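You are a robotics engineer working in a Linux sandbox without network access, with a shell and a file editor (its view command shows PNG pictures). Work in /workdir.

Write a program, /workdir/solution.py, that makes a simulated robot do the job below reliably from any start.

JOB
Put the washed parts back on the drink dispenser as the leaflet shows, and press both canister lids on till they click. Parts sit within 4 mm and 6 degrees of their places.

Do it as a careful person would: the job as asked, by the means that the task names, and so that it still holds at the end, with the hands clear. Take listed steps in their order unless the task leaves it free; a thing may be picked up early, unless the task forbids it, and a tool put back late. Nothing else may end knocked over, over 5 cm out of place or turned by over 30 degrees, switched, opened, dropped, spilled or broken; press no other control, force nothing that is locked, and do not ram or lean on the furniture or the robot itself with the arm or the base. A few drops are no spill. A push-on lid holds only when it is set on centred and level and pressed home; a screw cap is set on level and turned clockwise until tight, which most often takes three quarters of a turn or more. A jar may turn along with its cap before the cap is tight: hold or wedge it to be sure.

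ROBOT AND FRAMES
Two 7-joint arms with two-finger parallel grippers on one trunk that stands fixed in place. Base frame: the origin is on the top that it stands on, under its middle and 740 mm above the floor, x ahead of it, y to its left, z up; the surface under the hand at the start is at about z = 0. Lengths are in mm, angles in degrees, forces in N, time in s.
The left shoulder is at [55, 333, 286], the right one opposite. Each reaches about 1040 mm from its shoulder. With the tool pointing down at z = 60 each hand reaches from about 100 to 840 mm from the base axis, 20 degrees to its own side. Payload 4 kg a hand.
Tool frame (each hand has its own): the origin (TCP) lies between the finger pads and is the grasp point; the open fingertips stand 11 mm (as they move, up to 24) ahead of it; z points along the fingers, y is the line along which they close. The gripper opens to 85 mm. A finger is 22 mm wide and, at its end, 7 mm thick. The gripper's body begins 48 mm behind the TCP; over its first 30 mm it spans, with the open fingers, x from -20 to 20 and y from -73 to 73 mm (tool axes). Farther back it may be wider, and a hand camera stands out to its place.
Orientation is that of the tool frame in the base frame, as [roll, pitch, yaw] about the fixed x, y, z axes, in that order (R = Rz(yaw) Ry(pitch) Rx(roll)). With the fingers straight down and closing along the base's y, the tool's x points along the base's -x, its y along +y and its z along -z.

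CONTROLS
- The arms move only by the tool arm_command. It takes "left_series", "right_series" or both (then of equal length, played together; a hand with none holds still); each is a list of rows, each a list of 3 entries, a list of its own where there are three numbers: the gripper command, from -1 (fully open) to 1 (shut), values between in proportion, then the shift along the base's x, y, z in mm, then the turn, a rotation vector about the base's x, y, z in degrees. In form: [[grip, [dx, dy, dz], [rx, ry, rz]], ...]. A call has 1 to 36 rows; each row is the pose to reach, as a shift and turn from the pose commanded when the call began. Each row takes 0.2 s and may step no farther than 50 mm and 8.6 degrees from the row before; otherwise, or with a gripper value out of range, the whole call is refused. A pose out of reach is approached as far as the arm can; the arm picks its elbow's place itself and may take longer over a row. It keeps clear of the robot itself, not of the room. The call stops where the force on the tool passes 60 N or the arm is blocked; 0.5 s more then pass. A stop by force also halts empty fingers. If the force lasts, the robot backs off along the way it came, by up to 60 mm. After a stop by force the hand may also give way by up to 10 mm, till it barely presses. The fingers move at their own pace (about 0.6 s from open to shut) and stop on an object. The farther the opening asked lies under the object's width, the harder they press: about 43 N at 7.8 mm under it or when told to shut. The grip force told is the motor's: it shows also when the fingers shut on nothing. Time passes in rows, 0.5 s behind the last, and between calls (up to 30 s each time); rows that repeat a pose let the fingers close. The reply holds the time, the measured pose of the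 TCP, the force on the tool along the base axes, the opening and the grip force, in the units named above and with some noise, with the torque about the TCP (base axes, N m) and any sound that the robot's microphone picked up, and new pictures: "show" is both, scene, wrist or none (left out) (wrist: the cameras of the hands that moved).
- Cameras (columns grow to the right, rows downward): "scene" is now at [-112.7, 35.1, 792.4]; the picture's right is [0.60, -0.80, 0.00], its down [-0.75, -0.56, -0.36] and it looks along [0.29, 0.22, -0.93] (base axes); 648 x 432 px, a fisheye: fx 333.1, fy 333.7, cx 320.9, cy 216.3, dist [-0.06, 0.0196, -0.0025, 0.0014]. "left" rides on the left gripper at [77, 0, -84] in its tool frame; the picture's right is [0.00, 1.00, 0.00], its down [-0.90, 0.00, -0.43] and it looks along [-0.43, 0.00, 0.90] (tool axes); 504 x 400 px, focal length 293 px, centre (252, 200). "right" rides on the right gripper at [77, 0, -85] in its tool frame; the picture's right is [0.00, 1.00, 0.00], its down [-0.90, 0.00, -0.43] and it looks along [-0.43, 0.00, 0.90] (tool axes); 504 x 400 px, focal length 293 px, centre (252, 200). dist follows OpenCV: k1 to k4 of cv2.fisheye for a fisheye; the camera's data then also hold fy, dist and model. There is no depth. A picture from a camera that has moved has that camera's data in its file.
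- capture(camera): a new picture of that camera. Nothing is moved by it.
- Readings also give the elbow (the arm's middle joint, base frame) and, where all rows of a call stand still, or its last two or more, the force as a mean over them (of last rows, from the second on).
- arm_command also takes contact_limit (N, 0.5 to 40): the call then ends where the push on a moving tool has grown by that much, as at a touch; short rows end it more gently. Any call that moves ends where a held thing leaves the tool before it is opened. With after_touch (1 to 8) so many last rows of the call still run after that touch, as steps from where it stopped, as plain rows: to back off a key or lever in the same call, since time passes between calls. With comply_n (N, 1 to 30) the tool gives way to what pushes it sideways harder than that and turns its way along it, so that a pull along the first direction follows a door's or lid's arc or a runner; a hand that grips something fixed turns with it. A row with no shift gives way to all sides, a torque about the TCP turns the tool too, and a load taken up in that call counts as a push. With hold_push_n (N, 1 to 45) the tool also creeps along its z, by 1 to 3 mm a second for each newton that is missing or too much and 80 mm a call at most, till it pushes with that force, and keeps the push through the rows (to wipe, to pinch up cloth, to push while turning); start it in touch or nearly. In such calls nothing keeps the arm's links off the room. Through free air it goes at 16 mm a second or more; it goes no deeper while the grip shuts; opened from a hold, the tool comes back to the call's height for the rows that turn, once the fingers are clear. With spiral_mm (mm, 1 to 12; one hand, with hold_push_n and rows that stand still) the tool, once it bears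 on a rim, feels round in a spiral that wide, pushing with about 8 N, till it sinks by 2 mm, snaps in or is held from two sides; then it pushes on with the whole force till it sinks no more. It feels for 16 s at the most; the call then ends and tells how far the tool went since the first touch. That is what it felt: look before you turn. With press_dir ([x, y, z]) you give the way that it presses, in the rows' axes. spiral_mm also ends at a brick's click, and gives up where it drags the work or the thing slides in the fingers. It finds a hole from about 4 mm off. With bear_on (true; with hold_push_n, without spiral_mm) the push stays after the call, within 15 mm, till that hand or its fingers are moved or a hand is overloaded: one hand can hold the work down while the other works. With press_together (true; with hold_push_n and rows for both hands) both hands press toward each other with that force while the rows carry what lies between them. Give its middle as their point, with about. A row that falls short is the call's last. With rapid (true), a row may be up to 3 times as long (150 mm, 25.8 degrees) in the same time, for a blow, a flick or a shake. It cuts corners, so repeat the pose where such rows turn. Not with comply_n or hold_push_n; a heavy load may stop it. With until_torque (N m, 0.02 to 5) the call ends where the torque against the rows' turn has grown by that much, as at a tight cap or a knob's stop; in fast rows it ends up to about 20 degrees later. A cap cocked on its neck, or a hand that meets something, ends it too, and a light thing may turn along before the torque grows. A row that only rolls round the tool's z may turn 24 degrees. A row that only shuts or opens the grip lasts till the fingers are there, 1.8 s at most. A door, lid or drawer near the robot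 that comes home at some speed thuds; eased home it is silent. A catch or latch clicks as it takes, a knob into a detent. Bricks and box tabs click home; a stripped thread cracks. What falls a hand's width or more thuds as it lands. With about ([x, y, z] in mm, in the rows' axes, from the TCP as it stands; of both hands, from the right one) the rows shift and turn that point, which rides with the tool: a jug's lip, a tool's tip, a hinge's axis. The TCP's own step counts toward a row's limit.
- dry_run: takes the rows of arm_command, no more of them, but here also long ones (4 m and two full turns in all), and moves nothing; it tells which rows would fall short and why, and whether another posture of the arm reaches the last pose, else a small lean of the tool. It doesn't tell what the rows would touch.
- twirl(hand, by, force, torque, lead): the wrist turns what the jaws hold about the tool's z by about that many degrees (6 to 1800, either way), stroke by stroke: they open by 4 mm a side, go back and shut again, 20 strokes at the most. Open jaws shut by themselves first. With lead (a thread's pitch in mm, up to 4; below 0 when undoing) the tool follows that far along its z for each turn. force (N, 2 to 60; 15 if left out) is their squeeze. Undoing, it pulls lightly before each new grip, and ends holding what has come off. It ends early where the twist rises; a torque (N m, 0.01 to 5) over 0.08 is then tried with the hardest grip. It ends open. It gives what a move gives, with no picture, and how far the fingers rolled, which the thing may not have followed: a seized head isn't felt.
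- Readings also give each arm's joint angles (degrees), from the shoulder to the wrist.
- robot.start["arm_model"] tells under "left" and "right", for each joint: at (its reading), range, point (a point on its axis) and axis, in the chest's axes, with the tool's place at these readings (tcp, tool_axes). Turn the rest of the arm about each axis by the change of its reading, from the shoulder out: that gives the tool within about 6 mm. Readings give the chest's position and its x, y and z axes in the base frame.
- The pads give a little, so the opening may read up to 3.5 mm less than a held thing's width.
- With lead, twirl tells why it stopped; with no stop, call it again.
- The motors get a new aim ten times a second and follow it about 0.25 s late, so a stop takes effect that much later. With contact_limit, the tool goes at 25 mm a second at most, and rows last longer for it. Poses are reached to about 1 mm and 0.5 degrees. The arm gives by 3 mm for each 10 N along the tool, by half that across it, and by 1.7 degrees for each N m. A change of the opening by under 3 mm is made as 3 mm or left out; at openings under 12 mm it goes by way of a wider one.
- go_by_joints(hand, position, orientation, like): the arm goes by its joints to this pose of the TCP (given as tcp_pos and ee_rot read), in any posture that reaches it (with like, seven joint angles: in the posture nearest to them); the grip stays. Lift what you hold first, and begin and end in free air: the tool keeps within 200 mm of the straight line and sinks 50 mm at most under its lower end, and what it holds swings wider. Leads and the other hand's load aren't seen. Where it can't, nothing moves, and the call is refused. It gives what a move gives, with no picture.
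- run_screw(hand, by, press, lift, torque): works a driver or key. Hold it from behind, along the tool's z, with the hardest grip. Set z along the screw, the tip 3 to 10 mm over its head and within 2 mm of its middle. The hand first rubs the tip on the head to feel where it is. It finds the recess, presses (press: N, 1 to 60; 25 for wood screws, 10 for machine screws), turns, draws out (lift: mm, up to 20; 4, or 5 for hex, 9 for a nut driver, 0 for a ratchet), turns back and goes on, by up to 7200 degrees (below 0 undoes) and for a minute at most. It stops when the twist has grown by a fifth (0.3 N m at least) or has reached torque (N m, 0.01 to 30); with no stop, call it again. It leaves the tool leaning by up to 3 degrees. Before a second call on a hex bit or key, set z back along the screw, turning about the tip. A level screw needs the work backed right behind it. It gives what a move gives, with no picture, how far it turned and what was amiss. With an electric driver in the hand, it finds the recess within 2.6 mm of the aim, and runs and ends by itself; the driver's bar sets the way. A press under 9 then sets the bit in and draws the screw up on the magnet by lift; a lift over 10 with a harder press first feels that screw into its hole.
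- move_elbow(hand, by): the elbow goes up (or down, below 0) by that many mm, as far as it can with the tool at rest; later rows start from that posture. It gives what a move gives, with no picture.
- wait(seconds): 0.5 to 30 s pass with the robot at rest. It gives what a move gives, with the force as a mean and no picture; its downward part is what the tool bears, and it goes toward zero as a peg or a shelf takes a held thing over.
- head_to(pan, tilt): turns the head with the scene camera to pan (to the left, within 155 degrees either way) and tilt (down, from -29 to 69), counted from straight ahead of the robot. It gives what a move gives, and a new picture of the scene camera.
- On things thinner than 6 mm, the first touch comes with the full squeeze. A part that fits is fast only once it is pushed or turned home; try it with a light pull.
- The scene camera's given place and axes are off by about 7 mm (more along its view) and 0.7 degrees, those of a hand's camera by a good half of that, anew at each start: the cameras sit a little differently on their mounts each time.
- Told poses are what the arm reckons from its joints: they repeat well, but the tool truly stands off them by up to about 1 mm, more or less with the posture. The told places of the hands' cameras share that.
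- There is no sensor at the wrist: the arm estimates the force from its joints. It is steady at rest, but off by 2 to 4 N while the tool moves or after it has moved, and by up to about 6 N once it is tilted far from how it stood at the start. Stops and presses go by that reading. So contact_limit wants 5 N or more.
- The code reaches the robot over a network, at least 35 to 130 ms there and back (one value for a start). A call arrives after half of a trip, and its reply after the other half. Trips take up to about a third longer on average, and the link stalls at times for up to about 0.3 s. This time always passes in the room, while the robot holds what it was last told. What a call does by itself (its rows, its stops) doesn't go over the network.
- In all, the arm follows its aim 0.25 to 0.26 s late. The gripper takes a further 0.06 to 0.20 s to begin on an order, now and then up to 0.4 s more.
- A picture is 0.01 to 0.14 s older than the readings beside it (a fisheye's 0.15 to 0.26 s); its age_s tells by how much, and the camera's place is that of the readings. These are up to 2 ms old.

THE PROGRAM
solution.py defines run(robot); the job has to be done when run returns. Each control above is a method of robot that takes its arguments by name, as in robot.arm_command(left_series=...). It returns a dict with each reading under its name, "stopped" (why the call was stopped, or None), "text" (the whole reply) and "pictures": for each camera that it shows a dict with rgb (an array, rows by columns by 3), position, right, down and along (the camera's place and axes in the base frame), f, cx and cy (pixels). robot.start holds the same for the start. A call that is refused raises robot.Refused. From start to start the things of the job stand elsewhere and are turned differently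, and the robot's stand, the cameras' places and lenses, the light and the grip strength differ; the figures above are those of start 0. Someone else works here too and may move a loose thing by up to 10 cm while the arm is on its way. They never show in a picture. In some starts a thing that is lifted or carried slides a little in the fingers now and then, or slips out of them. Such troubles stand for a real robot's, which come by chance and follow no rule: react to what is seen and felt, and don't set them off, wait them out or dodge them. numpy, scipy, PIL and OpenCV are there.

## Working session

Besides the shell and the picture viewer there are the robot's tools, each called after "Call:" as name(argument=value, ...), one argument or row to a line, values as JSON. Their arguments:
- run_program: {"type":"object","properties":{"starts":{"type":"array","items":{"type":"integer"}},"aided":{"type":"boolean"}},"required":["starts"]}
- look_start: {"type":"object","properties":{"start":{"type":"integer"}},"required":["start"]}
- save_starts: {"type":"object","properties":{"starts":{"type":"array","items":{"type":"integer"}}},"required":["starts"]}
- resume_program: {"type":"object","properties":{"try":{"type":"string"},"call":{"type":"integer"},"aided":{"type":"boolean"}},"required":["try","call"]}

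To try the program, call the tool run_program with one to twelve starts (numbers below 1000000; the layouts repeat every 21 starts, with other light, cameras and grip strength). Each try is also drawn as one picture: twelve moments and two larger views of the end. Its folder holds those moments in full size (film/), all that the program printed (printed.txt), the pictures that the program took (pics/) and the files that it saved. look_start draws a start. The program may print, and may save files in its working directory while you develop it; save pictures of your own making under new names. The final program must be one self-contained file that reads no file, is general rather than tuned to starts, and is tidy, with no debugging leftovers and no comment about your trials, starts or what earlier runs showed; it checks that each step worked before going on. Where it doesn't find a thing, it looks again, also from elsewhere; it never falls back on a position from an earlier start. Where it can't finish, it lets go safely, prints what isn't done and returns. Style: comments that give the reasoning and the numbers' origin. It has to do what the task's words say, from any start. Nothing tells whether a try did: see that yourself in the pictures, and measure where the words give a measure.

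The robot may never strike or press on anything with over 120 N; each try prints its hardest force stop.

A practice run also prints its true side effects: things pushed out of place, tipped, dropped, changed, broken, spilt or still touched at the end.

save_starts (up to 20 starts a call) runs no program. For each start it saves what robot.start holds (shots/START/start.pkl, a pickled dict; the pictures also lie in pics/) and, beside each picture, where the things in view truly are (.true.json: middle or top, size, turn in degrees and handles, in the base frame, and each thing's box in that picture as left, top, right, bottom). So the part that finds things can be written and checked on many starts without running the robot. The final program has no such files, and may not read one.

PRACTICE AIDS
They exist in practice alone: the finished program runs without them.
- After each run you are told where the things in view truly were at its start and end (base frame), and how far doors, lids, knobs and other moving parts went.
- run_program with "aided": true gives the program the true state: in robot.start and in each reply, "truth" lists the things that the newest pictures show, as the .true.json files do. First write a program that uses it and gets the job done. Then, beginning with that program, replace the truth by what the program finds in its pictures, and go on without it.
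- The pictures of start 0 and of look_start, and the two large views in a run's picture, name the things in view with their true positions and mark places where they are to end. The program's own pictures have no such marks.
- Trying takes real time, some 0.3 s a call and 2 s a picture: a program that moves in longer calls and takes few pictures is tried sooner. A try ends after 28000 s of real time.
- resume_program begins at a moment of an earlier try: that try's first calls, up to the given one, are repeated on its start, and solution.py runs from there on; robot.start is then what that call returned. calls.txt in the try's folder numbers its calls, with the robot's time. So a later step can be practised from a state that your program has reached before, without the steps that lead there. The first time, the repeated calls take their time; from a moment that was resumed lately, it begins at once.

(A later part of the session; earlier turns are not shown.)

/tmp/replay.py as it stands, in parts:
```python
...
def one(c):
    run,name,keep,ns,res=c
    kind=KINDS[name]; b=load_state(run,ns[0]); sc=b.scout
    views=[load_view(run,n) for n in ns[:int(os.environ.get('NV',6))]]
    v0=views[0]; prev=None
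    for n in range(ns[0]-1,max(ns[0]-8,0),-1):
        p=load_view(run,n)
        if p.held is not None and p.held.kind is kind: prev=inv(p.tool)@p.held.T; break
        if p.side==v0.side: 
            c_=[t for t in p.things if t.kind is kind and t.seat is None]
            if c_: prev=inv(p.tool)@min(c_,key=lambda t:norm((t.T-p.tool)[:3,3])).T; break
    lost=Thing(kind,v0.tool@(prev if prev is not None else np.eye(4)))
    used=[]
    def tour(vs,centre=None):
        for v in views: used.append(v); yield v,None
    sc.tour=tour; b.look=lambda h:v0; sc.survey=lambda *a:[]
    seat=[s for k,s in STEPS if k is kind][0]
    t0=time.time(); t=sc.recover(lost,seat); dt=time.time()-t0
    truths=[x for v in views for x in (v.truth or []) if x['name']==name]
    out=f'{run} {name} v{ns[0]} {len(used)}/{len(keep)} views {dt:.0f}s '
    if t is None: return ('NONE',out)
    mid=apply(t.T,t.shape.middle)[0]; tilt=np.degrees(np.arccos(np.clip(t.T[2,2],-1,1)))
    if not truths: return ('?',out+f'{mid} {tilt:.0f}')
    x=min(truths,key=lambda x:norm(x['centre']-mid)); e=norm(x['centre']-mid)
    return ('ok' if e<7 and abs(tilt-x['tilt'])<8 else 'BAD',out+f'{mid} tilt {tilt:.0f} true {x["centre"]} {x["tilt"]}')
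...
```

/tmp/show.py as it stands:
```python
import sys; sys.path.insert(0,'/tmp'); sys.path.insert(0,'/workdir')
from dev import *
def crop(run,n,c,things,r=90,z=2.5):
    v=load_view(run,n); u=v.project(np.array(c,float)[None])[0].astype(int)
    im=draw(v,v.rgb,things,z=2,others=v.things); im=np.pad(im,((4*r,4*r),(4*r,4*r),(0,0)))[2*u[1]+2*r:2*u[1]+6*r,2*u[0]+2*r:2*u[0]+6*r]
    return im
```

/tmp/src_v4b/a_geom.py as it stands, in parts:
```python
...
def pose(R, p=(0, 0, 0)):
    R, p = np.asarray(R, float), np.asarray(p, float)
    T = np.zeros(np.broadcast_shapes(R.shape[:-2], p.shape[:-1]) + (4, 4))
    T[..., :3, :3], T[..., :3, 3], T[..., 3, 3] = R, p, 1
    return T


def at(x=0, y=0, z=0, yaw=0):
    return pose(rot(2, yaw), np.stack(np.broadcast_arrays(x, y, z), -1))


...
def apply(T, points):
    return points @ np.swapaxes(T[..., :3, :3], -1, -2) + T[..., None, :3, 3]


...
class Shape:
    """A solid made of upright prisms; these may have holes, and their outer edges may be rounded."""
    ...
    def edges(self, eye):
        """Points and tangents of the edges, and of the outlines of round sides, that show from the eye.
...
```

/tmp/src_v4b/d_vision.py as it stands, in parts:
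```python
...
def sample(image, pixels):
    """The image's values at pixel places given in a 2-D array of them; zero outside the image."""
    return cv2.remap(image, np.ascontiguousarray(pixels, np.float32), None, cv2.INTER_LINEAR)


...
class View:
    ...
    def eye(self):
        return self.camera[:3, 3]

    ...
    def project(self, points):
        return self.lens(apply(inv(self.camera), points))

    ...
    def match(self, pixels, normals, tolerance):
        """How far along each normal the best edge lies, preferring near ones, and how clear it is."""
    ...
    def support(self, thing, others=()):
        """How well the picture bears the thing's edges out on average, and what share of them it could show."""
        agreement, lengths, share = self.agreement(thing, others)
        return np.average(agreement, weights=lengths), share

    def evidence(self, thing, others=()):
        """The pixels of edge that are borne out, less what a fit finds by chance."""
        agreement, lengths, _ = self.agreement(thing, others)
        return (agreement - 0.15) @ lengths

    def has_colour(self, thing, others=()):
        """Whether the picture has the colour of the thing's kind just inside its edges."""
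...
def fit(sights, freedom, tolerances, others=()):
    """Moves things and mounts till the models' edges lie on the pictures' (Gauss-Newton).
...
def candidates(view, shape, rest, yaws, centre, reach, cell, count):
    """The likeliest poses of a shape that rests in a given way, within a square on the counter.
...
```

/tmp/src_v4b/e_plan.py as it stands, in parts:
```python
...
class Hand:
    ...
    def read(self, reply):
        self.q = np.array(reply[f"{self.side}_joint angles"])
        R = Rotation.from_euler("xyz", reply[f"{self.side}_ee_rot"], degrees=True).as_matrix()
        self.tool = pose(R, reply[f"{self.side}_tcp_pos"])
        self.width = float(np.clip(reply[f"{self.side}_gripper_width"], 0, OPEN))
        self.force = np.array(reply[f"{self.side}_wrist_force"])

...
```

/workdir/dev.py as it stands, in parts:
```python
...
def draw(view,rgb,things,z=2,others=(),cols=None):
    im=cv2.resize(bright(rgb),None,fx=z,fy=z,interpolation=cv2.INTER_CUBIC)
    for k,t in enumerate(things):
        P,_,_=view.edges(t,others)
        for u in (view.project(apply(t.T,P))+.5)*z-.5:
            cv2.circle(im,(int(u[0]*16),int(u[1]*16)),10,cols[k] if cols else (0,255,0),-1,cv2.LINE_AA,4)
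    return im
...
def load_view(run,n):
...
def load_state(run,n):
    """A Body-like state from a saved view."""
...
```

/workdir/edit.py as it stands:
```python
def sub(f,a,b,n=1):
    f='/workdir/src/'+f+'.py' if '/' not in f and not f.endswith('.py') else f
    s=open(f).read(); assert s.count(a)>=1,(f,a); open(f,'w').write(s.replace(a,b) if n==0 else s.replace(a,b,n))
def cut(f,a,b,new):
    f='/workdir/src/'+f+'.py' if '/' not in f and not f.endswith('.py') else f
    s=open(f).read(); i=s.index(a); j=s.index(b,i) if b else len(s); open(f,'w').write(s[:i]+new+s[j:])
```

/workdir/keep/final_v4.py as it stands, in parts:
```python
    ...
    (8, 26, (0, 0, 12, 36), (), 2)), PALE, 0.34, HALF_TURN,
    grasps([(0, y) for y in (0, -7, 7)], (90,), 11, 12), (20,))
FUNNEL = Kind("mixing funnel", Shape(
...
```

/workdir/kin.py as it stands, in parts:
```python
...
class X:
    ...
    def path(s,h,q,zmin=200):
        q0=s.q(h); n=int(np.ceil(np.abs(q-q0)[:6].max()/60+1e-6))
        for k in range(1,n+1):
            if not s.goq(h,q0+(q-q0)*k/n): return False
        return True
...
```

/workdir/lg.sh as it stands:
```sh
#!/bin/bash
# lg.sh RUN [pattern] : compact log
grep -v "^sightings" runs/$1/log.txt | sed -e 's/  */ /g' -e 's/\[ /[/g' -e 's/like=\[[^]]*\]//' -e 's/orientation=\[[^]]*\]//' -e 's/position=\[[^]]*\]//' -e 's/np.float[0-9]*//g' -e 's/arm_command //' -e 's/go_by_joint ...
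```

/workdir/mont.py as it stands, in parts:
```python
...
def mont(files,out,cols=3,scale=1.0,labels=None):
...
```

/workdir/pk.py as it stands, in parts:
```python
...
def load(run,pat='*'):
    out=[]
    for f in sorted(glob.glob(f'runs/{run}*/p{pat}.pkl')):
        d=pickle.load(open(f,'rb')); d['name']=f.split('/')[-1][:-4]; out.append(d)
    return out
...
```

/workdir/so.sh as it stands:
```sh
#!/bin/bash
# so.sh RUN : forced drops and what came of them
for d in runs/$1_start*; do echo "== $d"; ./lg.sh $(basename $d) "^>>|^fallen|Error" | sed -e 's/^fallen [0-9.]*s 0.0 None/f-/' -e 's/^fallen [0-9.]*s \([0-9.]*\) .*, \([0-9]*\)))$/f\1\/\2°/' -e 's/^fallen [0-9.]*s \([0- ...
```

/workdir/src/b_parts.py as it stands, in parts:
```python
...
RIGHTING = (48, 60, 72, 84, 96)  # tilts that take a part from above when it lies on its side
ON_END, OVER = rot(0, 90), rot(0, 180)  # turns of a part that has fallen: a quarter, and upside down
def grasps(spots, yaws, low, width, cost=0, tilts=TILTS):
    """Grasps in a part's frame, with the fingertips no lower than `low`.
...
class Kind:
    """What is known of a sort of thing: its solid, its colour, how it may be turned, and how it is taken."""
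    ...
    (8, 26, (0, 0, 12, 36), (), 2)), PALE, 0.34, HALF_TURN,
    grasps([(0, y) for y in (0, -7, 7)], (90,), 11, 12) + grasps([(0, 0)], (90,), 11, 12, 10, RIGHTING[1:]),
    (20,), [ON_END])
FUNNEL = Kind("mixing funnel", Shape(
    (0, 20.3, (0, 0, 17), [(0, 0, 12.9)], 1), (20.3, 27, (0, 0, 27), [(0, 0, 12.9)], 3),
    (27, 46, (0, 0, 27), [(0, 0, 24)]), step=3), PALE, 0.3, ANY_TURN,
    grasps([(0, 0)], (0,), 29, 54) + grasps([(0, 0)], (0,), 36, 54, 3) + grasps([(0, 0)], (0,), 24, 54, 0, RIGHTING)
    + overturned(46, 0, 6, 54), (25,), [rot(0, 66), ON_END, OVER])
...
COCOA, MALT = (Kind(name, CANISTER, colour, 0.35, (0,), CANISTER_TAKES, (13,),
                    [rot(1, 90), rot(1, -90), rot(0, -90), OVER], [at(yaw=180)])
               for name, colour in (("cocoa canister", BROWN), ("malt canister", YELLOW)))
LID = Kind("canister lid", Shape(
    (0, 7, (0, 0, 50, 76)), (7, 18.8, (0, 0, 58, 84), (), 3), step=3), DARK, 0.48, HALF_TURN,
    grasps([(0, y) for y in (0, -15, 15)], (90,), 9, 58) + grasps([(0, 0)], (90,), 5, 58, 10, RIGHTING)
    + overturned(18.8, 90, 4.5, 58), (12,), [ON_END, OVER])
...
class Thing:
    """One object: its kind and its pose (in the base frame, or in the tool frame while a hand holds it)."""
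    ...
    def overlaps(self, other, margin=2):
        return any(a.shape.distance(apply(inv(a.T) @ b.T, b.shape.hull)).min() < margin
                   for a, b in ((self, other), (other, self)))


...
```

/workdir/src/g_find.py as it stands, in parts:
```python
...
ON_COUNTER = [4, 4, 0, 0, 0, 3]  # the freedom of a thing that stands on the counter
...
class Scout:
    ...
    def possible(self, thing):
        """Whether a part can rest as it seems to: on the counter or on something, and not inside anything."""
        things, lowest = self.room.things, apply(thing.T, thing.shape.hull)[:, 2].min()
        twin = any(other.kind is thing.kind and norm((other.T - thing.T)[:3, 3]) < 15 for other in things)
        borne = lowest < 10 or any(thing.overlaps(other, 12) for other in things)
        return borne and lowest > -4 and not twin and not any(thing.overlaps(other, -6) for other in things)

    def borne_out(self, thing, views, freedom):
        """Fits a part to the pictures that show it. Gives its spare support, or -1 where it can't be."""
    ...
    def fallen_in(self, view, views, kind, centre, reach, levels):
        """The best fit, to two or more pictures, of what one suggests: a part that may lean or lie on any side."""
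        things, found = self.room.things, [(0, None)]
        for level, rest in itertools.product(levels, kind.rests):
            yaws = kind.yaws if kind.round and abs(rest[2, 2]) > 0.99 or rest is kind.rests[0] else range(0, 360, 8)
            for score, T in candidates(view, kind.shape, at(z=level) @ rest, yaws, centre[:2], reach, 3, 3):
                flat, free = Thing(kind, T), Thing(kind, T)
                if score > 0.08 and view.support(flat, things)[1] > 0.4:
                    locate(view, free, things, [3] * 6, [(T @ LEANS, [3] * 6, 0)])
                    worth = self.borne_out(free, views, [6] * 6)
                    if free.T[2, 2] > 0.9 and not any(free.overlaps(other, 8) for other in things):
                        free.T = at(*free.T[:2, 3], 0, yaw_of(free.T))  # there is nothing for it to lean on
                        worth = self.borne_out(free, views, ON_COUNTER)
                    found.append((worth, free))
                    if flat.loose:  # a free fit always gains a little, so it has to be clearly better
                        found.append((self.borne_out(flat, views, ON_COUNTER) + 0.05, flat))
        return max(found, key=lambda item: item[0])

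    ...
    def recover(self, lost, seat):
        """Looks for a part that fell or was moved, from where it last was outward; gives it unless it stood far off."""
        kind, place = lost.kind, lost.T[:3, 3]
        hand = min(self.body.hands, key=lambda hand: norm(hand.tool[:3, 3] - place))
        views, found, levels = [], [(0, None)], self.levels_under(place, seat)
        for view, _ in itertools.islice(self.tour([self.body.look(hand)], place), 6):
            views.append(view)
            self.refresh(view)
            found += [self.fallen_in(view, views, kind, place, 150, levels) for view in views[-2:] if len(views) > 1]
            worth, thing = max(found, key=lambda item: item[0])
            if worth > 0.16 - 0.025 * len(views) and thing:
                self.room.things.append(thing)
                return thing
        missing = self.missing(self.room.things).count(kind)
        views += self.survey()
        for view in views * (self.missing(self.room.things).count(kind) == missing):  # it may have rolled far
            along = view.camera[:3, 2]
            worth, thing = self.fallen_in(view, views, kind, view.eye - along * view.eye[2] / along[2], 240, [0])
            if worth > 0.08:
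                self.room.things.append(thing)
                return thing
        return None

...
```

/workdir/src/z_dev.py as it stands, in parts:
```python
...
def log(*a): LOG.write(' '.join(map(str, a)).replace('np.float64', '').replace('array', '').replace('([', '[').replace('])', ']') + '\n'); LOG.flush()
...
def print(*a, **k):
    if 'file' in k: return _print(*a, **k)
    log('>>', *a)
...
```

Call:
run_program(
  starts=[0,7,12],
  aided=true,
)

```text
start 0: the program ran to its end; ended at 1026 s after 484 calls; force stops 0; side effects: none; picture: runs/046_start0/film.png
truly, at the start (base frame, mm): drip pan middle [199.0, -92.0, 12.0], turned 12.0 degrees; cup grid middle [376.0, -175.0, 11.0], turned -105.0 degrees; bowl bridge middle [435.0, 66.0, 13.0], turned 101.0 degrees; mixing funnel middle [475.0, 389.0, 23.0], turned -139.0 degrees; steam hood middle [229.0, 833.0, 10.0], turned -103.0 degrees; cocoa canister middle [366.0, 490.0, 45.0], turned 93.0 degrees; powder rotor middle [349.0, 664.0, 37.0], turned 2.0 degrees; mixing funnel middle [121.0, 616.0, 23.0], turned -30.0 degrees; steam hood middle [258.0, 656.0, 10.0], turned -124.0 degrees; malt canister middle [185.0, 498.0, 45.0], turned -52.0 degrees; powder rotor middle [407.0, 593.0, 37.0], turned 117.0 degrees; canister lid middle [165.0, 101.0, 10.0], turned -37.0 degrees; canister lid middle [189.0, -250.0, 10.0], turned 43.0 degrees; leaflet middle [625.0, 37.0, 133.0], turned -96.0 degrees; drink dispenser middle [270.0, 300.0, 87.0], turned -90.0 degrees
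truly, at the end (base frame, mm): drip pan middle [220.0, 300.0, 24.0], turned -90.0 degrees; cup grid middle [221.0, 301.0, 38.0], turned 90.0 degrees; bowl bridge middle [238.0, 300.0, 138.0], turned -90.0 degrees; mixing funnel middle [238.0, 255.0, 136.0], turned 176.0 degrees; steam hood middle [240.0, 346.0, 161.0], turned 107.0 degrees; cocoa canister middle [299.0, 345.0, 210.0], turned -90.0 degrees; powder rotor middle [327.0, 255.0, 207.0], turned 0.0 degrees; mixing funnel middle [239.0, 345.0, 136.0], turned -27.0 degrees; steam hood middle [238.0, 254.0, 161.0], turned -150.0 degrees; malt canister middle [299.0, 256.0, 210.0], turned -90.0 degrees; canister lid middle [326.0, 255.0, 258.0], turned -91.0 degrees; canister lid middle [326.0, 345.0, 258.0], turned 90.0 degrees; drink dispenser middle [270.0, 300.0, 87.0], turned -90.0 degrees; leaflet middle [625.0, 37.0, 133.0], turned -96.0 degrees

start 7: the program ran to its end; ended at 1513 s after 551 calls; force stops 0; side effects: none; picture: runs/046_start7/film.png
truly, at the start (base frame, mm): drip pan middle [214.0, 173.0, 12.0], turned -6.0 degrees; cup grid middle [228.0, 319.0, 11.0], turned -3.0 degrees; bowl bridge middle [224.0, 430.0, 13.0], turned 172.0 degrees; mixing funnel middle [503.0, 861.0, 23.0], turned -43.0 degrees; cocoa canister middle [233.0, 941.0, 45.0], turned 153.0 degrees; powder rotor middle [236.0, 1082.0, 37.0], turned 56.0 degrees; mixing funnel middle [52.0, 832.0, 23.0], turned -100.0 degrees; malt canister middle [461.0, 612.0, 45.0], turned 3.0 degrees; powder rotor middle [101.0, 1031.0, 37.0], turned -128.0 degrees; canister lid middle [412.0, 166.0, 10.0], turned -91.0 degrees; canister lid middle [153.0, 31.0, 10.0], turned -100.0 degrees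; tiffin lid middle [315.0, -48.0, 10.0], turned -90.0 degrees; drink dispenser middle [270.0, 600.0, 87.0], turned -90.0 degrees; leaflet middle [654.0, 349.0, 133.0], turned -90.0 degrees; medium tiffin tin middle [213.0, -145.0, 24.0], turned -90.0 degrees; tiffin handle middle [308.0, -215.0, 21.0], turned -90.0 degrees
truly, at the end (base frame, mm): drip pan middle [219.0, 600.0, 24.0], turned 90.0 degrees; cup grid middle [220.0, 600.0, 38.0], turned -90.0 degrees; bowl bridge middle [237.0, 600.0, 138.0], turned 90.0 degrees; mixing funnel middle [235.0, 646.0, 136.0], turned 102.0 degrees; steam hood middle [234.0, 647.0, 161.0], turned 103.0 degrees; cocoa canister middle [403.0, 768.0, 42.0], turned 45.0 degrees; powder rotor middle [236.0, 1082.0, 37.0], turned 56.0 degrees; mixing funnel middle [238.0, 556.0, 136.0], turned -131.0 degrees; steam hood middle [239.0, 555.0, 161.0], turned -77.0 degrees; malt canister middle [461.0, 612.0, 45.0], turned 3.0 degrees; powder rotor middle [101.0, 1031.0, 37.0], turned -128.0 degrees; canister lid middle [412.0, 166.0, 10.0], turned -91.0 degrees; canister lid middle [153.0, 31.0, 10.0], turned -100.0 degrees; drink dispenser middle [270.0, 600.0, 87.0], turned -90.0 degrees; tiffin lid middle [315.0, -48.0, 10.0], turned -90.0 degrees; medium tiffin tin middle [213.0, -145.0, 24.0], turned -90.0 degrees

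start 12: the program ran to its end; ended at 1542 s after 876 calls; force stops 0; side effects: none; picture: runs/046_start12/film.png
truly, at the start (base frame, mm): drip pan middle [208.0, 137.0, 12.0], turned 60.0 degrees; cup grid middle [131.0, -70.0, 11.0], turned -77.0 degrees; bowl bridge middle [285.0, 296.0, 13.0], turned 2.0 degrees; mixing funnel middle [524.0, 783.0, 23.0], turned -24.0 degrees; steam hood middle [72.0, 661.0, 10.0], turned -80.0 degrees; cocoa canister middle [242.0, 665.0, 45.0], turned -92.0 degrees; powder rotor middle [318.0, 853.0, 37.0], turned -163.0 degrees; mixing funnel middle [491.0, 636.0, 23.0], turned -57.0 degrees; steam hood middle [277.0, 937.0, 10.0], turned 30.0 degrees; malt canister middle [236.0, 758.0, 45.0], turned -78.0 degrees; powder rotor middle [425.0, 746.0, 37.0], turned -88.0 degrees; canister lid middle [399.0, -10.0, 10.0], turned 26.0 degrees; canister lid middle [426.0, 146.0, 10.0], turned -105.0 degrees; leaflet middle [603.0, 149.0, 133.0], turned -92.0 degrees; tiffin lid middle [315.0, -148.0, 10.0], turned -90.0 degrees
truly, at the end (base frame, mm): drip pan middle [219.0, 498.0, 24.0], turned -90.0 degrees; cup grid middle [220.0, 499.0, 38.0], turned 90.0 degrees; bowl bridge middle [238.0, 501.0, 138.0], turned 90.0 degrees; steam hood middle [239.0, 546.0, 161.0], turned -27.0 degrees; cocoa canister middle [300.0, 546.0, 210.0], turned -90.0 degrees; mixing funnel middle [239.0, 455.0, 136.0], turned -78.0 degrees; steam hood middle [239.0, 456.0, 161.0], turned -15.0 degrees; malt canister middle [299.0, 455.0, 210.0], turned -90.0 degrees; powder rotor middle [326.0, 456.0, 207.0], turned -90.0 degrees; canister lid middle [399.0, -10.0, 10.0], turned 26.0 degrees; canister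 lid middle [323.0, 546.0, 265.0], turned 90.0 degrees; drink dispenser middle [270.0, 500.0, 87.0], turned -90.0 degrees; leaflet middle [603.0, 149.0, 133.0], turned -92.0 degrees; tiffin lid middle [315.0, -148.0, 10.0], turned -90.0 degrees
```

```bash
cd /workdir; ./so.sh 046
```

```text
== runs/046_start0
lower failed;flip trouble the left arm finds no way;LAID mixing funnel 2 [168.7 700. 27. ];flip trouble moved;f-;f0.19/66°;flip trouble the steam hood slipped out;f-;f0.3/0°;LAID cocoa canister 3 [468.4 451.6 42. ];LAID cocoa canister 4 [518.4 451.9 90. ]
  DROP cocoa canister;f-;f0.34/180°;no flip canister lid 1
  DROP canister lid;f0.32/0°;All parts are in place.;
== runs/046_start12
LAID bowl bridge 1 [520.5 449.4 28. ]
  DROP bowl bridge;f-;f0.12/90°;the fingers did not close on the bowl bridge;f0.31/90°;f0.02/90°;LAID mixing funnel 2 [519.6 550.1 27. ];flip trouble moved;f-;f0.0/0°;f0.33/0°;LAID steam hood 1 [67.4 849.2 27. ];LAID steam hood 2 [67.9 749.2 20. ]
  DROP steam hood;f0.19/?;LAID cocoa canister 3 [69.1 649.4 42. ];no flip cocoa canister 4
  DROP cocoa canister;f-;f0.29/0°;LAID canister lid 1 [269.8 97.4 42. ];LAID canister lid 2 [369.8 197.4 18.8]
  DROP canister lid;f-;f0.03/?;f0.14/?;f0.15/?;lower failed;the lid did not click;the canister lid does not sit in its place;the lid did not click;the canister lid does not sit in its place;the lid did not click;the canister lid does not sit in its place;lower failed;the lid did not click;Not done: canister lid, canister lid;
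== runs/046_start7
LAID bowl bridge 1 [320.7 148.9 28. ]
  DROP bowl bridge;f0.21/90°;f0.23/90°;LAID mixing funnel 2 [118.3 949.9 27. ];no flip mixing funnel 3
  DROP mixing funnel;f0.23/66°;f0.19/66°;LAID steam hood 1 [418.9 800.6 27. ];flip trouble moved;moved;f0.05/90°;f-;f0.09/90°;LAID cocoa canister 3 [68. 848.9 42. ];LAID cocoa canister 4 [168.3 799.5 90. ]
  DROP cocoa canister;f0.0/180°;f0.14/180°;lower failed;the cocoa canister could not be set down;lower failed;f-;the cocoa canister is not to be seen;Not done: cocoa canister, malt canister, powder rotor, powder rotor, c;
```

```bash
cd /workdir; ./lg.sh 046_start12 | awk '/LAID canister lid 2/{p=1} p' | grep -E "^fallen|^PLAN|^>>|^inspected|view" | cut -c1-150 | awk '/view/{v=v" "$2;next}{if(v)print "  views"v; v=""; print}' | head -34; ./lg.sh 046_start7 | awk '/LAID cocoa canister 4/{p=1} p' | grep -E "^fallen|^PLAN|^>>|^inspected|^measure|view|contact|force|short" | cut -c1-170 | awk '/view/{v=v" "$2;next}{if(v)print "  views"v; v=""; print}' | head -40
```

```text
>> LAID canister lid 2 [369.8 197.4 18.8]
>> FORCED DROP canister lid
  views 177 178
fallen 7.5s 0.0 None
fallen 9.5s 0.03 ([370.8, 194.5, -0. ], [-0.0, 0.0, 1.0], None)
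  views 179
fallen 9.6s 0.14 ([370.8, 194.5, -0. ], [-0.0, 0.0, 1.0], None)
fallen 5.7s 0.15 ([370. , 195.4, -0. ], [0.0, -0.0, 1.0], None)
PLAN 0.3s ('left', 'canister lid', 22, [0. , 0. , 28.6], [0.0, 0.0, -1.0], [23.2, 33.9, 0. , 126.9, 0. , 19.1, -158.3], [-38.9, 6.6, 0. , 105.4, 0. , 
  views 180 181 182 183
>> lower failed
  views 184 185 186 187
inspected canister lid [-1.1 3.4 0. 0. -0. 0.1]
>> the lid did not click
PLAN 0.1s ('left', 'canister lid', 53, [0. , 0. , 28.6], [0.0, 0.0, -1.0], [-39.1, 7.2, 0. , 104.7, 0. , 68.1, 38.9], [-39.3, 6.8, 0. , 105.2, 0. , 68
  views 188 189 190 191 192 193 194 195 196
>> the canister lid does not sit in its place
PLAN 0.1s ('left', 'canister lid', 54, [0. , 0. , 28.6], [0.0, 0.0, -1.0], [-38.6, 7.4, 0. , 104.5, -0. , 68.1, 38.1], [-39.3, 6.7, 0. , 105.3, 0. , 6
  views 197 198 199 200 201 202 203 204 205
inspected canister lid [0.1 5.2 0. 0. -0. -0.3]
>> the lid did not click
PLAN 0.1s ('left', 'canister lid', 53, [0. , 0. , 28.6], [0.0, 0.0, -1.0], [-38.8, 7.3, 0. , 104.7, 0. , 68.1, 38.9], [-39.3, 6.7, 0. , 105.3, 0. , 68
  views 206 207 208 209 210 211 212 213 214
inspected canister lid [-1.9 2.9 0. 0. -0. 0.1]
>> the lid did not click
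PLAN 0.1s ('left', 'canister lid', 52, [0. , 0. , 28.6], [0.0, 0.0, -1.0], [-39.2, 7.2, 0. , 104.7, 0. , 68.1, 39. ], [-39.2, 6.8, 0. , 105.2, 0. , 68
  views 215 216 217 218 219 220 221 222 223
inspected canister lid [-0.7 4. 0. 0. -0. 0.1]
>> the lid did not click
PLAN 0.1s ('left', 'canister lid', 52, [0. , 0. , 28.6], [0.0, 0.0, -1.0], [-38.9, 7.2, 0. , 104.7, 0. , 68.1, 38.8], [-39.2, 6.7, 0. , 105.3, 0. , 68
  views 224 225 226 227 228 229 230 231 232
>> the canister lid does not sit in its place
PLAN 0.1s ('left', 'canister lid', 51, [0. , 0. , 28.6], [0.0, 0.0, -1.0], [-38.8, 3.2, 0. , 109.1, -0.2, 62.3, 39.8], [-39.3, 6.7, 0. , 105.3, 0. , 6
  views 233 234 235 236 237 238 239 240 241
>> LAID cocoa canister 4 [168.3 799.5 90. ]
>> FORCED DROP cocoa canister
  views 126 127
fallen 11.7s 0.0 ([167.3, 798.8, -0. ], [-0.0, 0.0, 1.0], ([-54.7, 1.2, -0. , -179.9], 180))
fallen 17.3s 0.14 ([215.5, 798.1, 44. ], [-1.0, 0.01, 0.01], ([-6.4, 0.6, 44. , -127.3], 180))
PLAN 0.1s ('left', 'cocoa canister', 33, [-0. , -8. , 88.3], [0.0, 0.59, -0.81], [-111.2, 57.4, 0. , 93.8, -53.5, 67.9, 150.5], [-76.8, 10.5, 0. , 118. , -46.2, 52.3, -74
  views 128 129 130 131
measure 0.9s in hand [0.2 -11.9 84.5] [-90. 0. -111.7] err ([18.6, 0.3, 65.6, -172.1], 126) ('dispenser', [-1.2, 0.2, -0. , 0.4])
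>> lower failed
  views 132
measure 1.3s in hand [0.3 -11. 86.4] [-90. 0. -111.7] err ([42.8, -0.1, 54.3, -179.6], 107) ('dispenser', [-1.4, -0.7, -0. , 0.3])
 #401 869s left 3 rows to 1.00 [-1. 0. -25.3] [0.4 -0.1 -0.1] cl=8 -> [313.8 643.5 289. ] q [-94. 22. 3. 129. -74. 75. -30.] w 58.1 F [-0.4 1. 1.5] stopped in row 2 (left
>> lower failed
  views 133
measure 0.8s in hand [0. -8.5 76.4] [-90. -0. -113.6] err ([44.1, 1.2, 64.8, 179.4], 108) ('dispenser', [-1.4, -0.7, -0. , 0.3])
>> lower failed
>> the cocoa canister could not be set down
  views 134
measure 0.7s in hand [0.1 -8.6 76.5] [-90. -0. -113.5] err ([31.4, -31.2, 64.8, -179.8], 110)
 #413 892s left 10 rows to 1.00 [-2.3 -2.3 -93.7] [0.3 0. 0. ] cl=8 -> [411.4 756.2 120.9] q [-77. 69. -0. 58. -52. 97. -43.] w 58.1 F [-2. 1.1 4.2] stopped in row 8 (lef
>> lower failed
  views 135
measure 0.6s in hand [0.2 -10.6 75. ] [-90. -0. -113.9] err ([32.7, -32.6, 66.7, -179.7], 110)
 #417 899s left 9 rows to 1.00 [-1.6 1.1 -97.7] [0.4 0.1 -0.1] cl=8 -> [410.3 756.8 121. ] q [-77. 69. -0. 58. -52. 97. -43.] w 58.1 F [-2. -0.2 5.3] stopped in row 8 (le
>> lower failed
  views 136
measure 0.6s in hand [0.3 -10.6 75. ] [-90. -0. -113.9] err ([33. , -31.8, 66.2, -179.6], 110)
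 #421 906s left 9 rows to 1.00 [-0.1 -3.2 -95.2] [-0. -0.1 -0.1] cl=8 -> [410.3 757.6 121.1] q [-77. 69. -0. 58. -52. 97. -44.] w 58.1 F [-1.2 1. 5.1] stopped in row 8 (l
>> lower failed
 #423 912s left 14 rows to 1.00 [0. 0. -189.9] [0. 0. 0.] cl=8 -> [410.4 760. 121.3] q [-77. 70. -1. 57. -52. 98. -44.] w 58.1 F [-0.3 1.3 5.8] stopped in row 6 (left han
  views 137 138
fallen 8.4s 0.0 None
fallen 6.2s 0.0 None
  views 139
fallen 7.5s 0.0 None
fallen 10.5s 0.0 None
  views 140
fallen 11.1s 0.0 None
fallen 15.2s 0.0 None
  views 141
```

```bash
cd /workdir; cat >> /tmp/show.py <<'E'
def zoom(run,n,c,things,r=40,z=6):
    v=load_view(run,n); u=v.project(np.array(c,float)[None])[0].astype(int)
    im=draw(v,v.rgb,things,z=z,others=[]); return np.pad(im,((z*r,z*r),(z*r,z*r),(0,0)))[max(z*u[1],0):z*(u[1]+2*r),max(z*u[0],0):z*(u[0]+2*r)]
E
python3 - <<'E'
import sys; sys.path.insert(0,'/tmp')
from show import *
ims=[];L=[]
for run,ns,kind,xy,r in (('046_start12',(177,178,179),LID,(370,197),2),('046_start7',(126,127,128),COCOA,(168,799),4)):
    b=load_state(run,ns[0]); sc=b.scout; things=b.room.things; views=[load_view(run,n) for n in ns]
    best=[]
    for yaw in range(0,360,15):
        t=Thing(kind,at(*xy,0,yaw)@kind.rests[r]); fit([(t,v) for v in views],{t:ON_COUNTER},[6,4,3,2,1.5,1.5],things)
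        best.append((np.mean([v.support(t,things)[0] for v in views]),t))
    s,t=max(best,key=lambda x:x[0]); print(s,[np.round(v.support(t,things),2).tolist() for v in views],[v.has_colour(t,things) for v in views],sc.borne_out(Thing(kind,t.T),views,[6]*6),t.T[:3,3])
    for v in views: print([(round(float(s),2),T[:3,3]) for s,T in candidates(v,kind.shape,kind.rests[r],range(0,360,8),xy,150,3,3)])
    c=apply(t.T,t.shape.middle)[0]
    ims+=[zoom(run,n,c,[t],r=80,z=3) for n in ns]; L+=list(ns)
mont(ims,'v/m.png',3,1.0,L)
E
```

```text
0.5285796145959635 [[0.6, 1.0], [0.55, 1.0], [0.43, 1.0]] [np.True_, np.True_, np.True_] 0.0804472322505353 [369.3 197.3  18.8]
[(0.37, array([370. , 197. ,  18.8])), (0.14, array([340. , 152. ,  18.8])), (0.12, array([415. , 227. ,  18.8]))]
[(0.36, array([370. , 197. ,  18.8])), (0.16, array([478. , 119. ,  18.8])), (0.16, array([481. , 200. ,  18.8]))]
[(0.34, array([370. , 197. ,  18.8])), (0.18, array([298. , 329. ,  18.8])), (0.18, array([289. , 347. ,  18.8]))]
0.5644713892778407 [[0.59, 0.83], [0.65, 1.0], [0.46, 1.0]] [np.True_, np.True_, np.True_] -1 [167.4 798.8  90. ]
[(0.24, array([168., 799.,  90.])), (0.13, array([159., 730.,  90.])), (0.12, array([ 84., 817.,  90.]))]
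[(0.25, array([168., 799.,  90.])), (0.19, array([204., 676.,  90.])), (0.19, array([183., 700.,  90.]))]
[(0.2, array([168., 799.,  90.])), (0.2, array([273., 655.,  90.])), (0.17, array([198., 658.,  90.]))]
```

View /workdir/v/m.png

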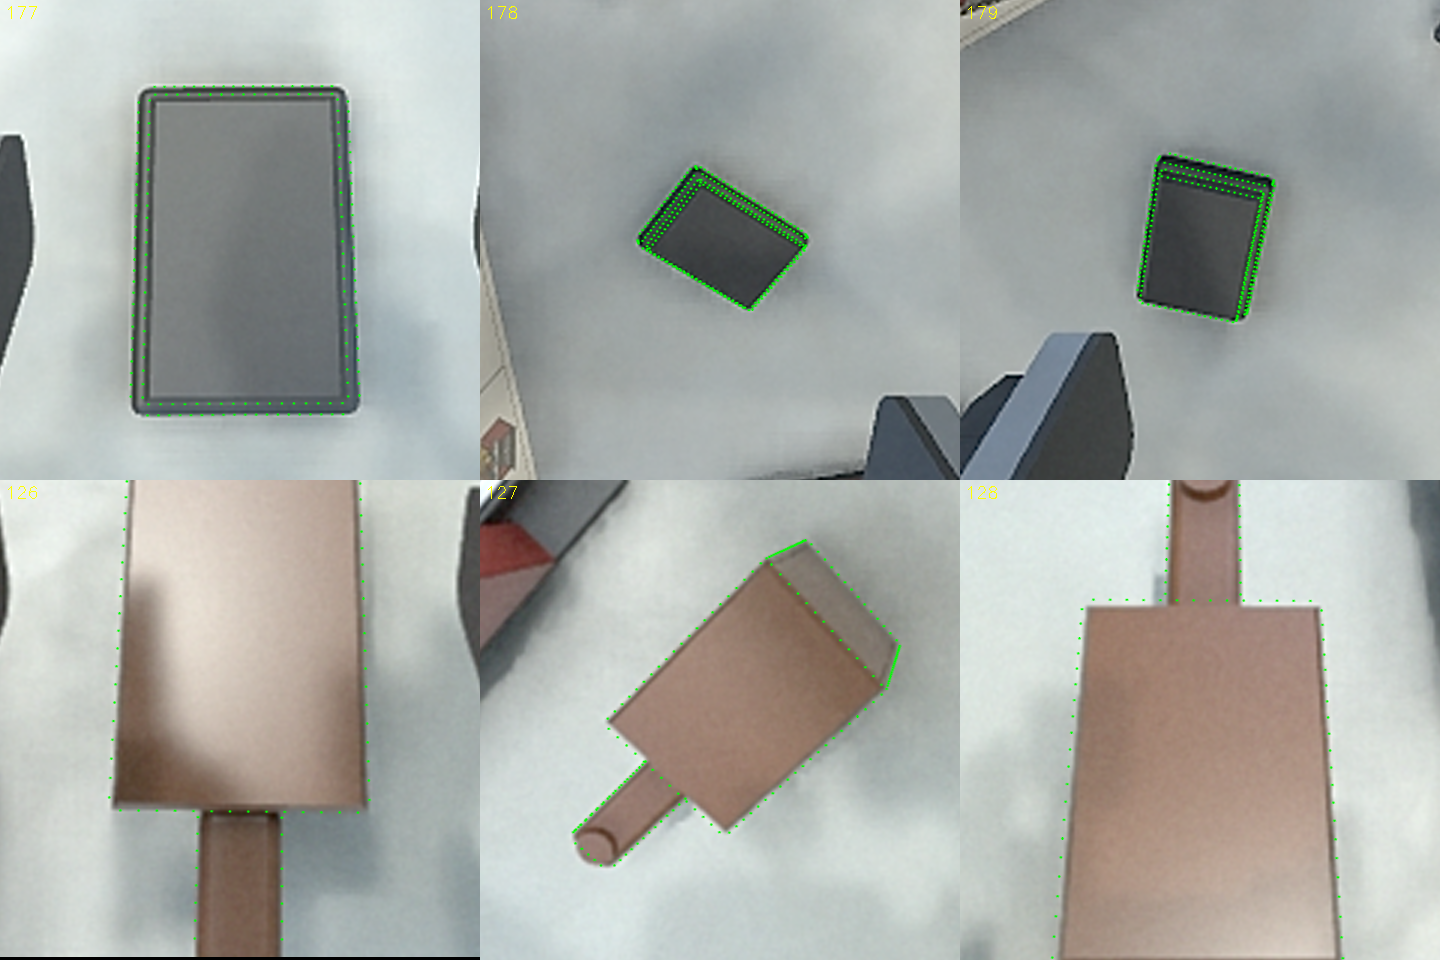

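```bash
cd /workdir; cat > /tmp/t82.py <<'E'
import sys; sys.path.insert(0,'/tmp')
from show import *
sets=[('over','046_start12',(177,178,179),(369.3,197.3))]
for run,ns,xy in (('026_start45',(147,148),(207.9,74.1)),('030_start61',(123,124),(417.3,175.9)),('044_start217',(158,159),(441.1,409.6)),('044_start219',(118,119),(452.8,164.1))): sets.append(('up',run,ns,xy))
S=[(n,[load_view(run,k) for k in ns],xy) for n,run,ns,xy in sets]
def both(kind,views,xy):
    out=[]
    for rest in (np.eye(4),pose(OVER,(0,0,18.8))):
        best=[]
        for yaw in range(0,180,12):
            t=Thing(kind,at(*xy,0,yaw)@rest); fit([(t,v) for v in views],{t:ON_COUNTER},[6,4,3,2,1.5,1.5],[])
            best.append((round(float(sum(v.evidence(t,[]) for v in views))),round(float(np.mean([v.support(t,[])[0] for v in views])),2)))
        out.append(max(best))
    return out
for w,l,r in ((50,76,0),(48,74,0),(47,73,0),(46,72,0),(50,76,2),(51,77,3)):
    k=Kind('l',Shape((0,7,(0,0,w,l),(),r),(7,18.8,(0,0,58,84),(),3),step=3))
    print(w,l,r,[(n,both(k,v,xy)) for n,v,xy in S])
E
python3 /tmp/t82.py
```

```text
50 76 0 [('over', [(314, 0.57), (580, 0.53)]), ('up', [(372, 0.77), (160, 0.29)]), ('up', [(317, 0.78), (158, 0.3)]), ('up', [(294, 0.82), (232, 0.41)]), ('up', [(329, 0.79), (224, 0.38)])]
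48 74 0 [('over', [(289, 0.56), (672, 0.59)]), ('up', [(372, 0.77), (75, 0.21)]), ('up', [(317, 0.78), (122, 0.27)]), ('up', [(294, 0.82), (185, 0.36)]), ('up', [(329, 0.79), (153, 0.31)])]
47 73 0 [('over', [(289, 0.56), (810, 0.66)]), ('up', [(372, 0.77), (51, 0.2)]), ('up', [(317, 0.78), (118, 0.26)]), ('up', [(294, 0.82), (179, 0.35)]), ('up', [(329, 0.79), (118, 0.28)])]
46 72 0 [('over', [(289, 0.56), (828, 0.68)]), ('up', [(372, 0.77), (38, 0.19)]), ('up', [(317, 0.78), (116, 0.26)]), ('up', [(294, 0.82), (177, 0.36)]), ('up', [(329, 0.79), (95, 0.26)])]
50 76 2 [('over', [(314, 0.57), (603, 0.58)]), ('up', [(372, 0.77), (212, 0.35)]), ('up', [(317, 0.78), (173, 0.33)]), ('up', [(294, 0.82), (231, 0.43)]), ('up', [(329, 0.79), (209, 0.38)])]
51 77 3 [('over', [(315, 0.57), (555, 0.55)]), ('up', [(372, 0.77), (238, 0.39)]), ('up', [(317, 0.78), (175, 0.34)]), ('up', [(294, 0.82), (256, 0.46)]), ('up', [(329, 0.79), (214, 0.39)])]
```

```bash
cd /workdir; python3 - <<'E'
from edit import *
sub('b_parts','(0, 7, (0, 0, 50, 76)), (7, 18.8','(0, 7, (0, 0, 46.5, 72.5)), (7, 18.8')
sub('g_find','''            yaws = kind.yaws if kind.round and abs(rest[2, 2]) > 0.99 or rest is kind.rests[0] else range(0, 360, 8)
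''','''            level_rest = abs(rest[2, 2]) > 0.99  # upright or upside down
            yaws = kind.yaws if level_rest else range(0, 360, 8)
''')
sub('g_find','''                    if flat.loose:  # a free''','''                    if level_rest and level == 0:  # a free''')
E
python3 - <<'E'
import re,pickle
cases=[c for c in pickle.load(open('/tmp/cases.pkl','rb')) if not c[0].startswith('046')]
import glob
for f in sorted(glob.glob('/workdir/runs/046_start*/log.txt')):
    run=f.split('/')[-2]; L=open(f).read().split('\n')
    for i,l in enumerate(L):
        m=re.match(r'>> FORCED DROP ([a-z ]*)$',l)
        if not m: continue
        ns=[];res=None
        for x in L[i+1:]:
            if x.startswith('  view'): ns.append(int(x.split()[1]))
            if x.startswith('fallen'): res=x; keep=list(ns)
            if x.startswith(('PLAN','>> ')): break
        if res: cases.append((run,m.group(1),keep,ns,res))
pickle.dump(cases,open('/tmp/cases.pkl','wb'))
E
sed -i 's/    lost=Thing(kind,v0.tool@(prev if prev is not None else np.eye(4)))/    lost=Thing(kind,v0.tool@(prev if prev is not None and run[:3]!="046" else np.eye(4)))/' /tmp/replay.py
(time python3 /tmp/replay.py '046_') 2>&1 | cut -c1-170
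```

```text
ok 046_start0 cocoa canister v96 2/2 views 35s [519.5 424.5  45. ] tilt 180 true [519.0, 424.0, 45.0] 180
ok 046_start0 canister lid v135 2/2 views 18s [165.7 100.8   9.4] tilt 0 true [165.0, 101.0, 10.0] 0
BAD 046_start12 bowl bridge v34 3/3 views 32s [523.6 241.3  29.7] tilt 90 true [520.0, 462.0, 28.0] 90
? 046_start12 steam hood v95 2/2 views 16s [ 67.7 750.3  10. ] 180
ok 046_start12 cocoa canister v126 2/2 views 44s [ 39.9 663.5  45. ] tilt 0 true [40.0, 664.0, 45.0] 0
? 046_start12 canister lid v177 2/3 views 17s [369.3 197.2   9.4] 180
ok 046_start7 bowl bridge v37 2/2 views 14s [333.8 149.1  28.3] tilt 90 true [333.0, 149.0, 28.0] 90
ok 046_start7 mixing funnel v54 2/2 views 19s [103.4 947.2  23.5] tilt 66 true [104.0, 947.0, 24.0] 66
ok 046_start7 cocoa canister v126 2/2 views 31s [194.3 798.5  45. ] tilt 180 true [195.0, 798.0, 45.0] 180

real	2m8.683s
user	3m32.224s
sys	0m21.240s
```

```bash
cd /workdir; python3 - <<'E'
from edit import *
sub('b_parts','''    grasps([(0, y) for y in (0, -7, 7)], (90,), 11, 12) + grasps([(0, 0)], (90,), 11, 12, 10, RIGHTING[1:]),
    (20,), [ON_END])''','''    grasps([(0, y) for y in (0, -7, 7)], (90,), 11, 12), (20,))''')
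E
export OMP_NUM_THREADS=1 OPENBLAS_NUM_THREADS=1; python3 /tmp/replay.py '^0(2|3|40|41|44)' > /tmp/replay.out 2>&1; cut -d' ' -f1 /tmp/replay.out | sort | uniq -c; grep -v "^ok" /tmp/replay.out | cut -c1-150
```

```text
Still running in the background as job /tmp/bash_jobs.1000/fb298f24f4c2 (pid 16309).
```

```bash
cat /tmp/bash_jobs.1000/fb298f24f4c2/stdout; awk '$1=="ok"{for(i=1;i<=NF;i++) if($i=="views"){split($(i-1),a,"/"); if(a[1]>a[2]) m++; else if(a[1]<a[2]) l++}} END{print "more views",m,"fewer",l}' /tmp/replay.out
```

```text
      2 BAD
      5 NONE
    106 ok
BAD 027_start48 mixing funnel v34 2/2 views 13s [611.1 701.4  24.6] tilt 39 true [601.0, 700.0, 23.0] 0
NONE 027_start52 mixing funnel v34 6/6 views 22s 
BAD 029_start57 mixing funnel v36 3/3 views 39s [120.1 567.5  25.7] tilt 74 true [118.0, 564.0, 24.0] 66
NONE 030_start64 canister lid v112 2/2 views 37s 
NONE 044_start211 cocoa canister v85 2/2 views 43s 
NONE 044_start212 drip pan v9 6/6 views 86s 
NONE 044_start213 mixing funnel v41 2/2 views 59s 
more views  fewer 4
```

```bash
cd /workdir; python3 - <<'E'
import sys; sys.path.insert(0,'/tmp')
from show import *
run='027_start48'; b=load_state(run,34); sc=b.scout; things=b.room.things; views=[load_view(run,n) for n in (34,35)]
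t=Thing(FUNNEL,at(600.4,699.3)); print(sc.borne_out(t,views,ON_COUNTER),[np.round(v.support(t,things),2) for v in views],sc.possible(t),[(o.kind.name,o.T[:3,3],[round(v.evidence(o,things)-v.evidence(o,things+[t])) for v in views],t.overlaps(o,8)) for o in things if t.overlaps(o,100)])
ob=sc.borne_out
def bo(thing,vs,fr):
    w=ob(thing,vs,fr)
    if w>0: print(round(w,2),thing.T[:3,3],thing.T[:3,2],fr)
    return w
sc.borne_out=bo
for v in views: print('best',sc.fallen_in(v,views,FUNNEL,np.array([590,700.]),150,{0,28})[0])
mont([zoom(run,n,(601,700,23),[t],r=60,z=4) for n in (34,35)],'v/m.png',2,1.0,[34,35])
print([(t['centre'],t['tilt']) for n in range(34,40) for t in load_view('027_start52',n).truth if 'funnel' in t['name']][:6],load_view('027_start52',34).tool[:3,3])
E
```

```text
-1 [array([0.7, 0.4]), array([0.5, 1. ])] True []
0.3 [600.4 699.3  -0. ] [-0.  0.  1.] [4, 4, 0, 0, 0, 3]
0.3 [600.4 699.3  -0. ] [-0.  0.  1.] [4, 4, 0, 0, 0, 3]
best 0.35465652528806546
0.3 [600.4 699.3  -0. ] [-0.  0.  1.] [4, 4, 0, 0, 0, 3]
0.3 [600.4 699.3  -0. ] [-0.  0.  1.] [4, 4, 0, 0, 0, 3]
0.12 [624.5 704.2   7.7] [-0.6 -0.1  0.8] [6, 6, 6, 6, 6, 6]
0.11 [627.5 704.5   7.6] [-0.7 -0.1  0.7] [6, 6, 6, 6, 6, 6]
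0.08 [645.9 711.8  12.3] [-0.8 -0.2  0.5] [6, 6, 6, 6, 6, 6]
0.03 [641.8 708.5  17.7] [-0.9 -0.2  0.5] [6, 6, 6, 6, 6, 6]
best 0.35465652528806546
[([157.0, 705.0, 23.0], 0), ([321.0, 818.0, 23.0], 0), ([157.0, 705.0, 23.0], 0), ([321.0, 818.0, 23.0], 0), ([157.0, 705.0, 23.0], 0), ([321.0, 818.0, 23.0], 0)] [312.6 763.9 132.5]
```

View /workdir/v/m.png

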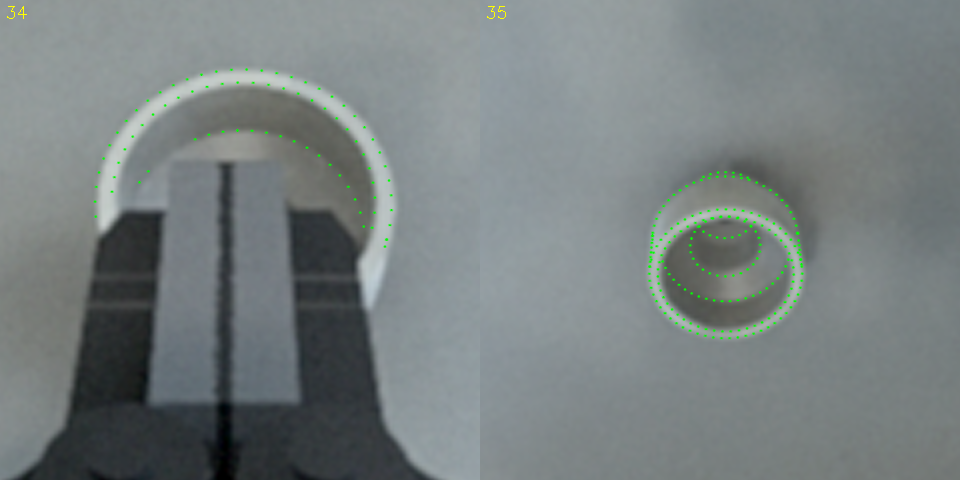

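```bash
cd /workdir; sed -i 's/worth > 0.16 - 0.025 \* len(views) and thing/worth > 0.22 - 0.035 * len(views)/' src/g_find.py; python3 - <<'E'
import sys; sys.path.insert(0,'/tmp')
from show import *
run='027_start52'; b=load_state(run,34); sc=b.scout; things=b.room.things; views=[load_view(run,n) for n in range(34,40)]
print([(t.kind.name,t.T[:3,3]) for t in things if t.kind is FUNNEL]); print([(t['name'],t['centre'],t['tilt']) for v in views for t in v.truth if 'funnel' in t['name']][-4:])
t=Thing(FUNNEL,at(321,818)); print(sc.borne_out(t,views,ON_COUNTER),[np.round(v.support(t,things),2) for v in views],sc.possible(t),[v.has_colour(t,things) for v in views])
mont([zoom(run,n,(321,818,23),[t],r=60,z=2) for n in range(34,40)],'v/m.png',6,1.0,list(range(34,40)))
E
```

```text
[('mixing funnel', array([156.6, 704.9,  -0. ]))]
[('mixing funnel', [157.0, 705.0, 23.0], 0), ('mixing funnel', [321.0, 818.0, 23.0], 0), ('mixing funnel', [157.0, 705.0, 23.0], 0), ('mixing funnel', [321.0, 818.0, 23.0], 0)]Traceback (most recent call last):
  File "<stdin>", line 5, in <module>
  File "<string>", line 625, in has_colour
  File "<string>", line 492, in sample
cv2.error: OpenCV(4.12.0) /io/opencv/modules/imgproc/src/imgwarp.cpp:1703: error: (-215:Assertion failed) !_map1.empty() in function 'remap'
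```

View /workdir/v/m.png

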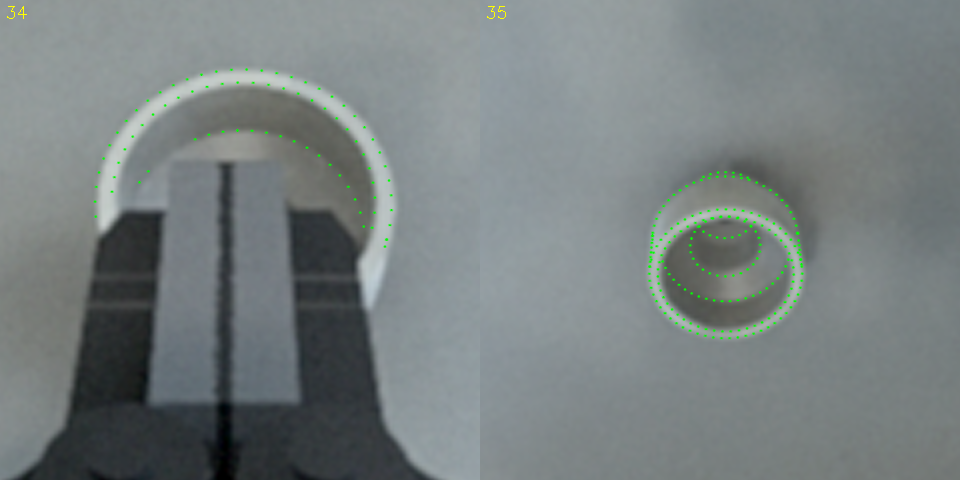

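```bash
cd /workdir; python3 - <<'E'
import sys; sys.path.insert(0,'/tmp')
from show import *
run='027_start52'; b=load_state(run,34); sc=b.scout; things=b.room.things; views=[load_view(run,n) for n in range(34,40)]
t=Thing(FUNNEL,at(321,818)); print(sc.borne_out(t,views,ON_COUNTER),[np.round(v.support(t,things),2).tolist() for v in views],sc.possible(t))
for v in views:
    if v.support(t,things)[1]>.3:
        inside=0.8*v.edges(t,things)[0]+0.2*t.shape.middle; r,g,bl=sample(v.colour,v.project(apply(t.T,inside))[None])[0].T; print(np.median([g,r-g,bl-g],axis=1).round(2).tolist())
mont([draw(v,v.rgb,[t],z=1) for v in views],'v/m.png',3,0.8,list(range(34,40)))
E
```

```text
-1 [[0.73, 0.29], [0.0, 0.0], [0.0, 0.0], [0.0, 0.0], [0.0, 0.0], [0.0, 0.0]] True
```

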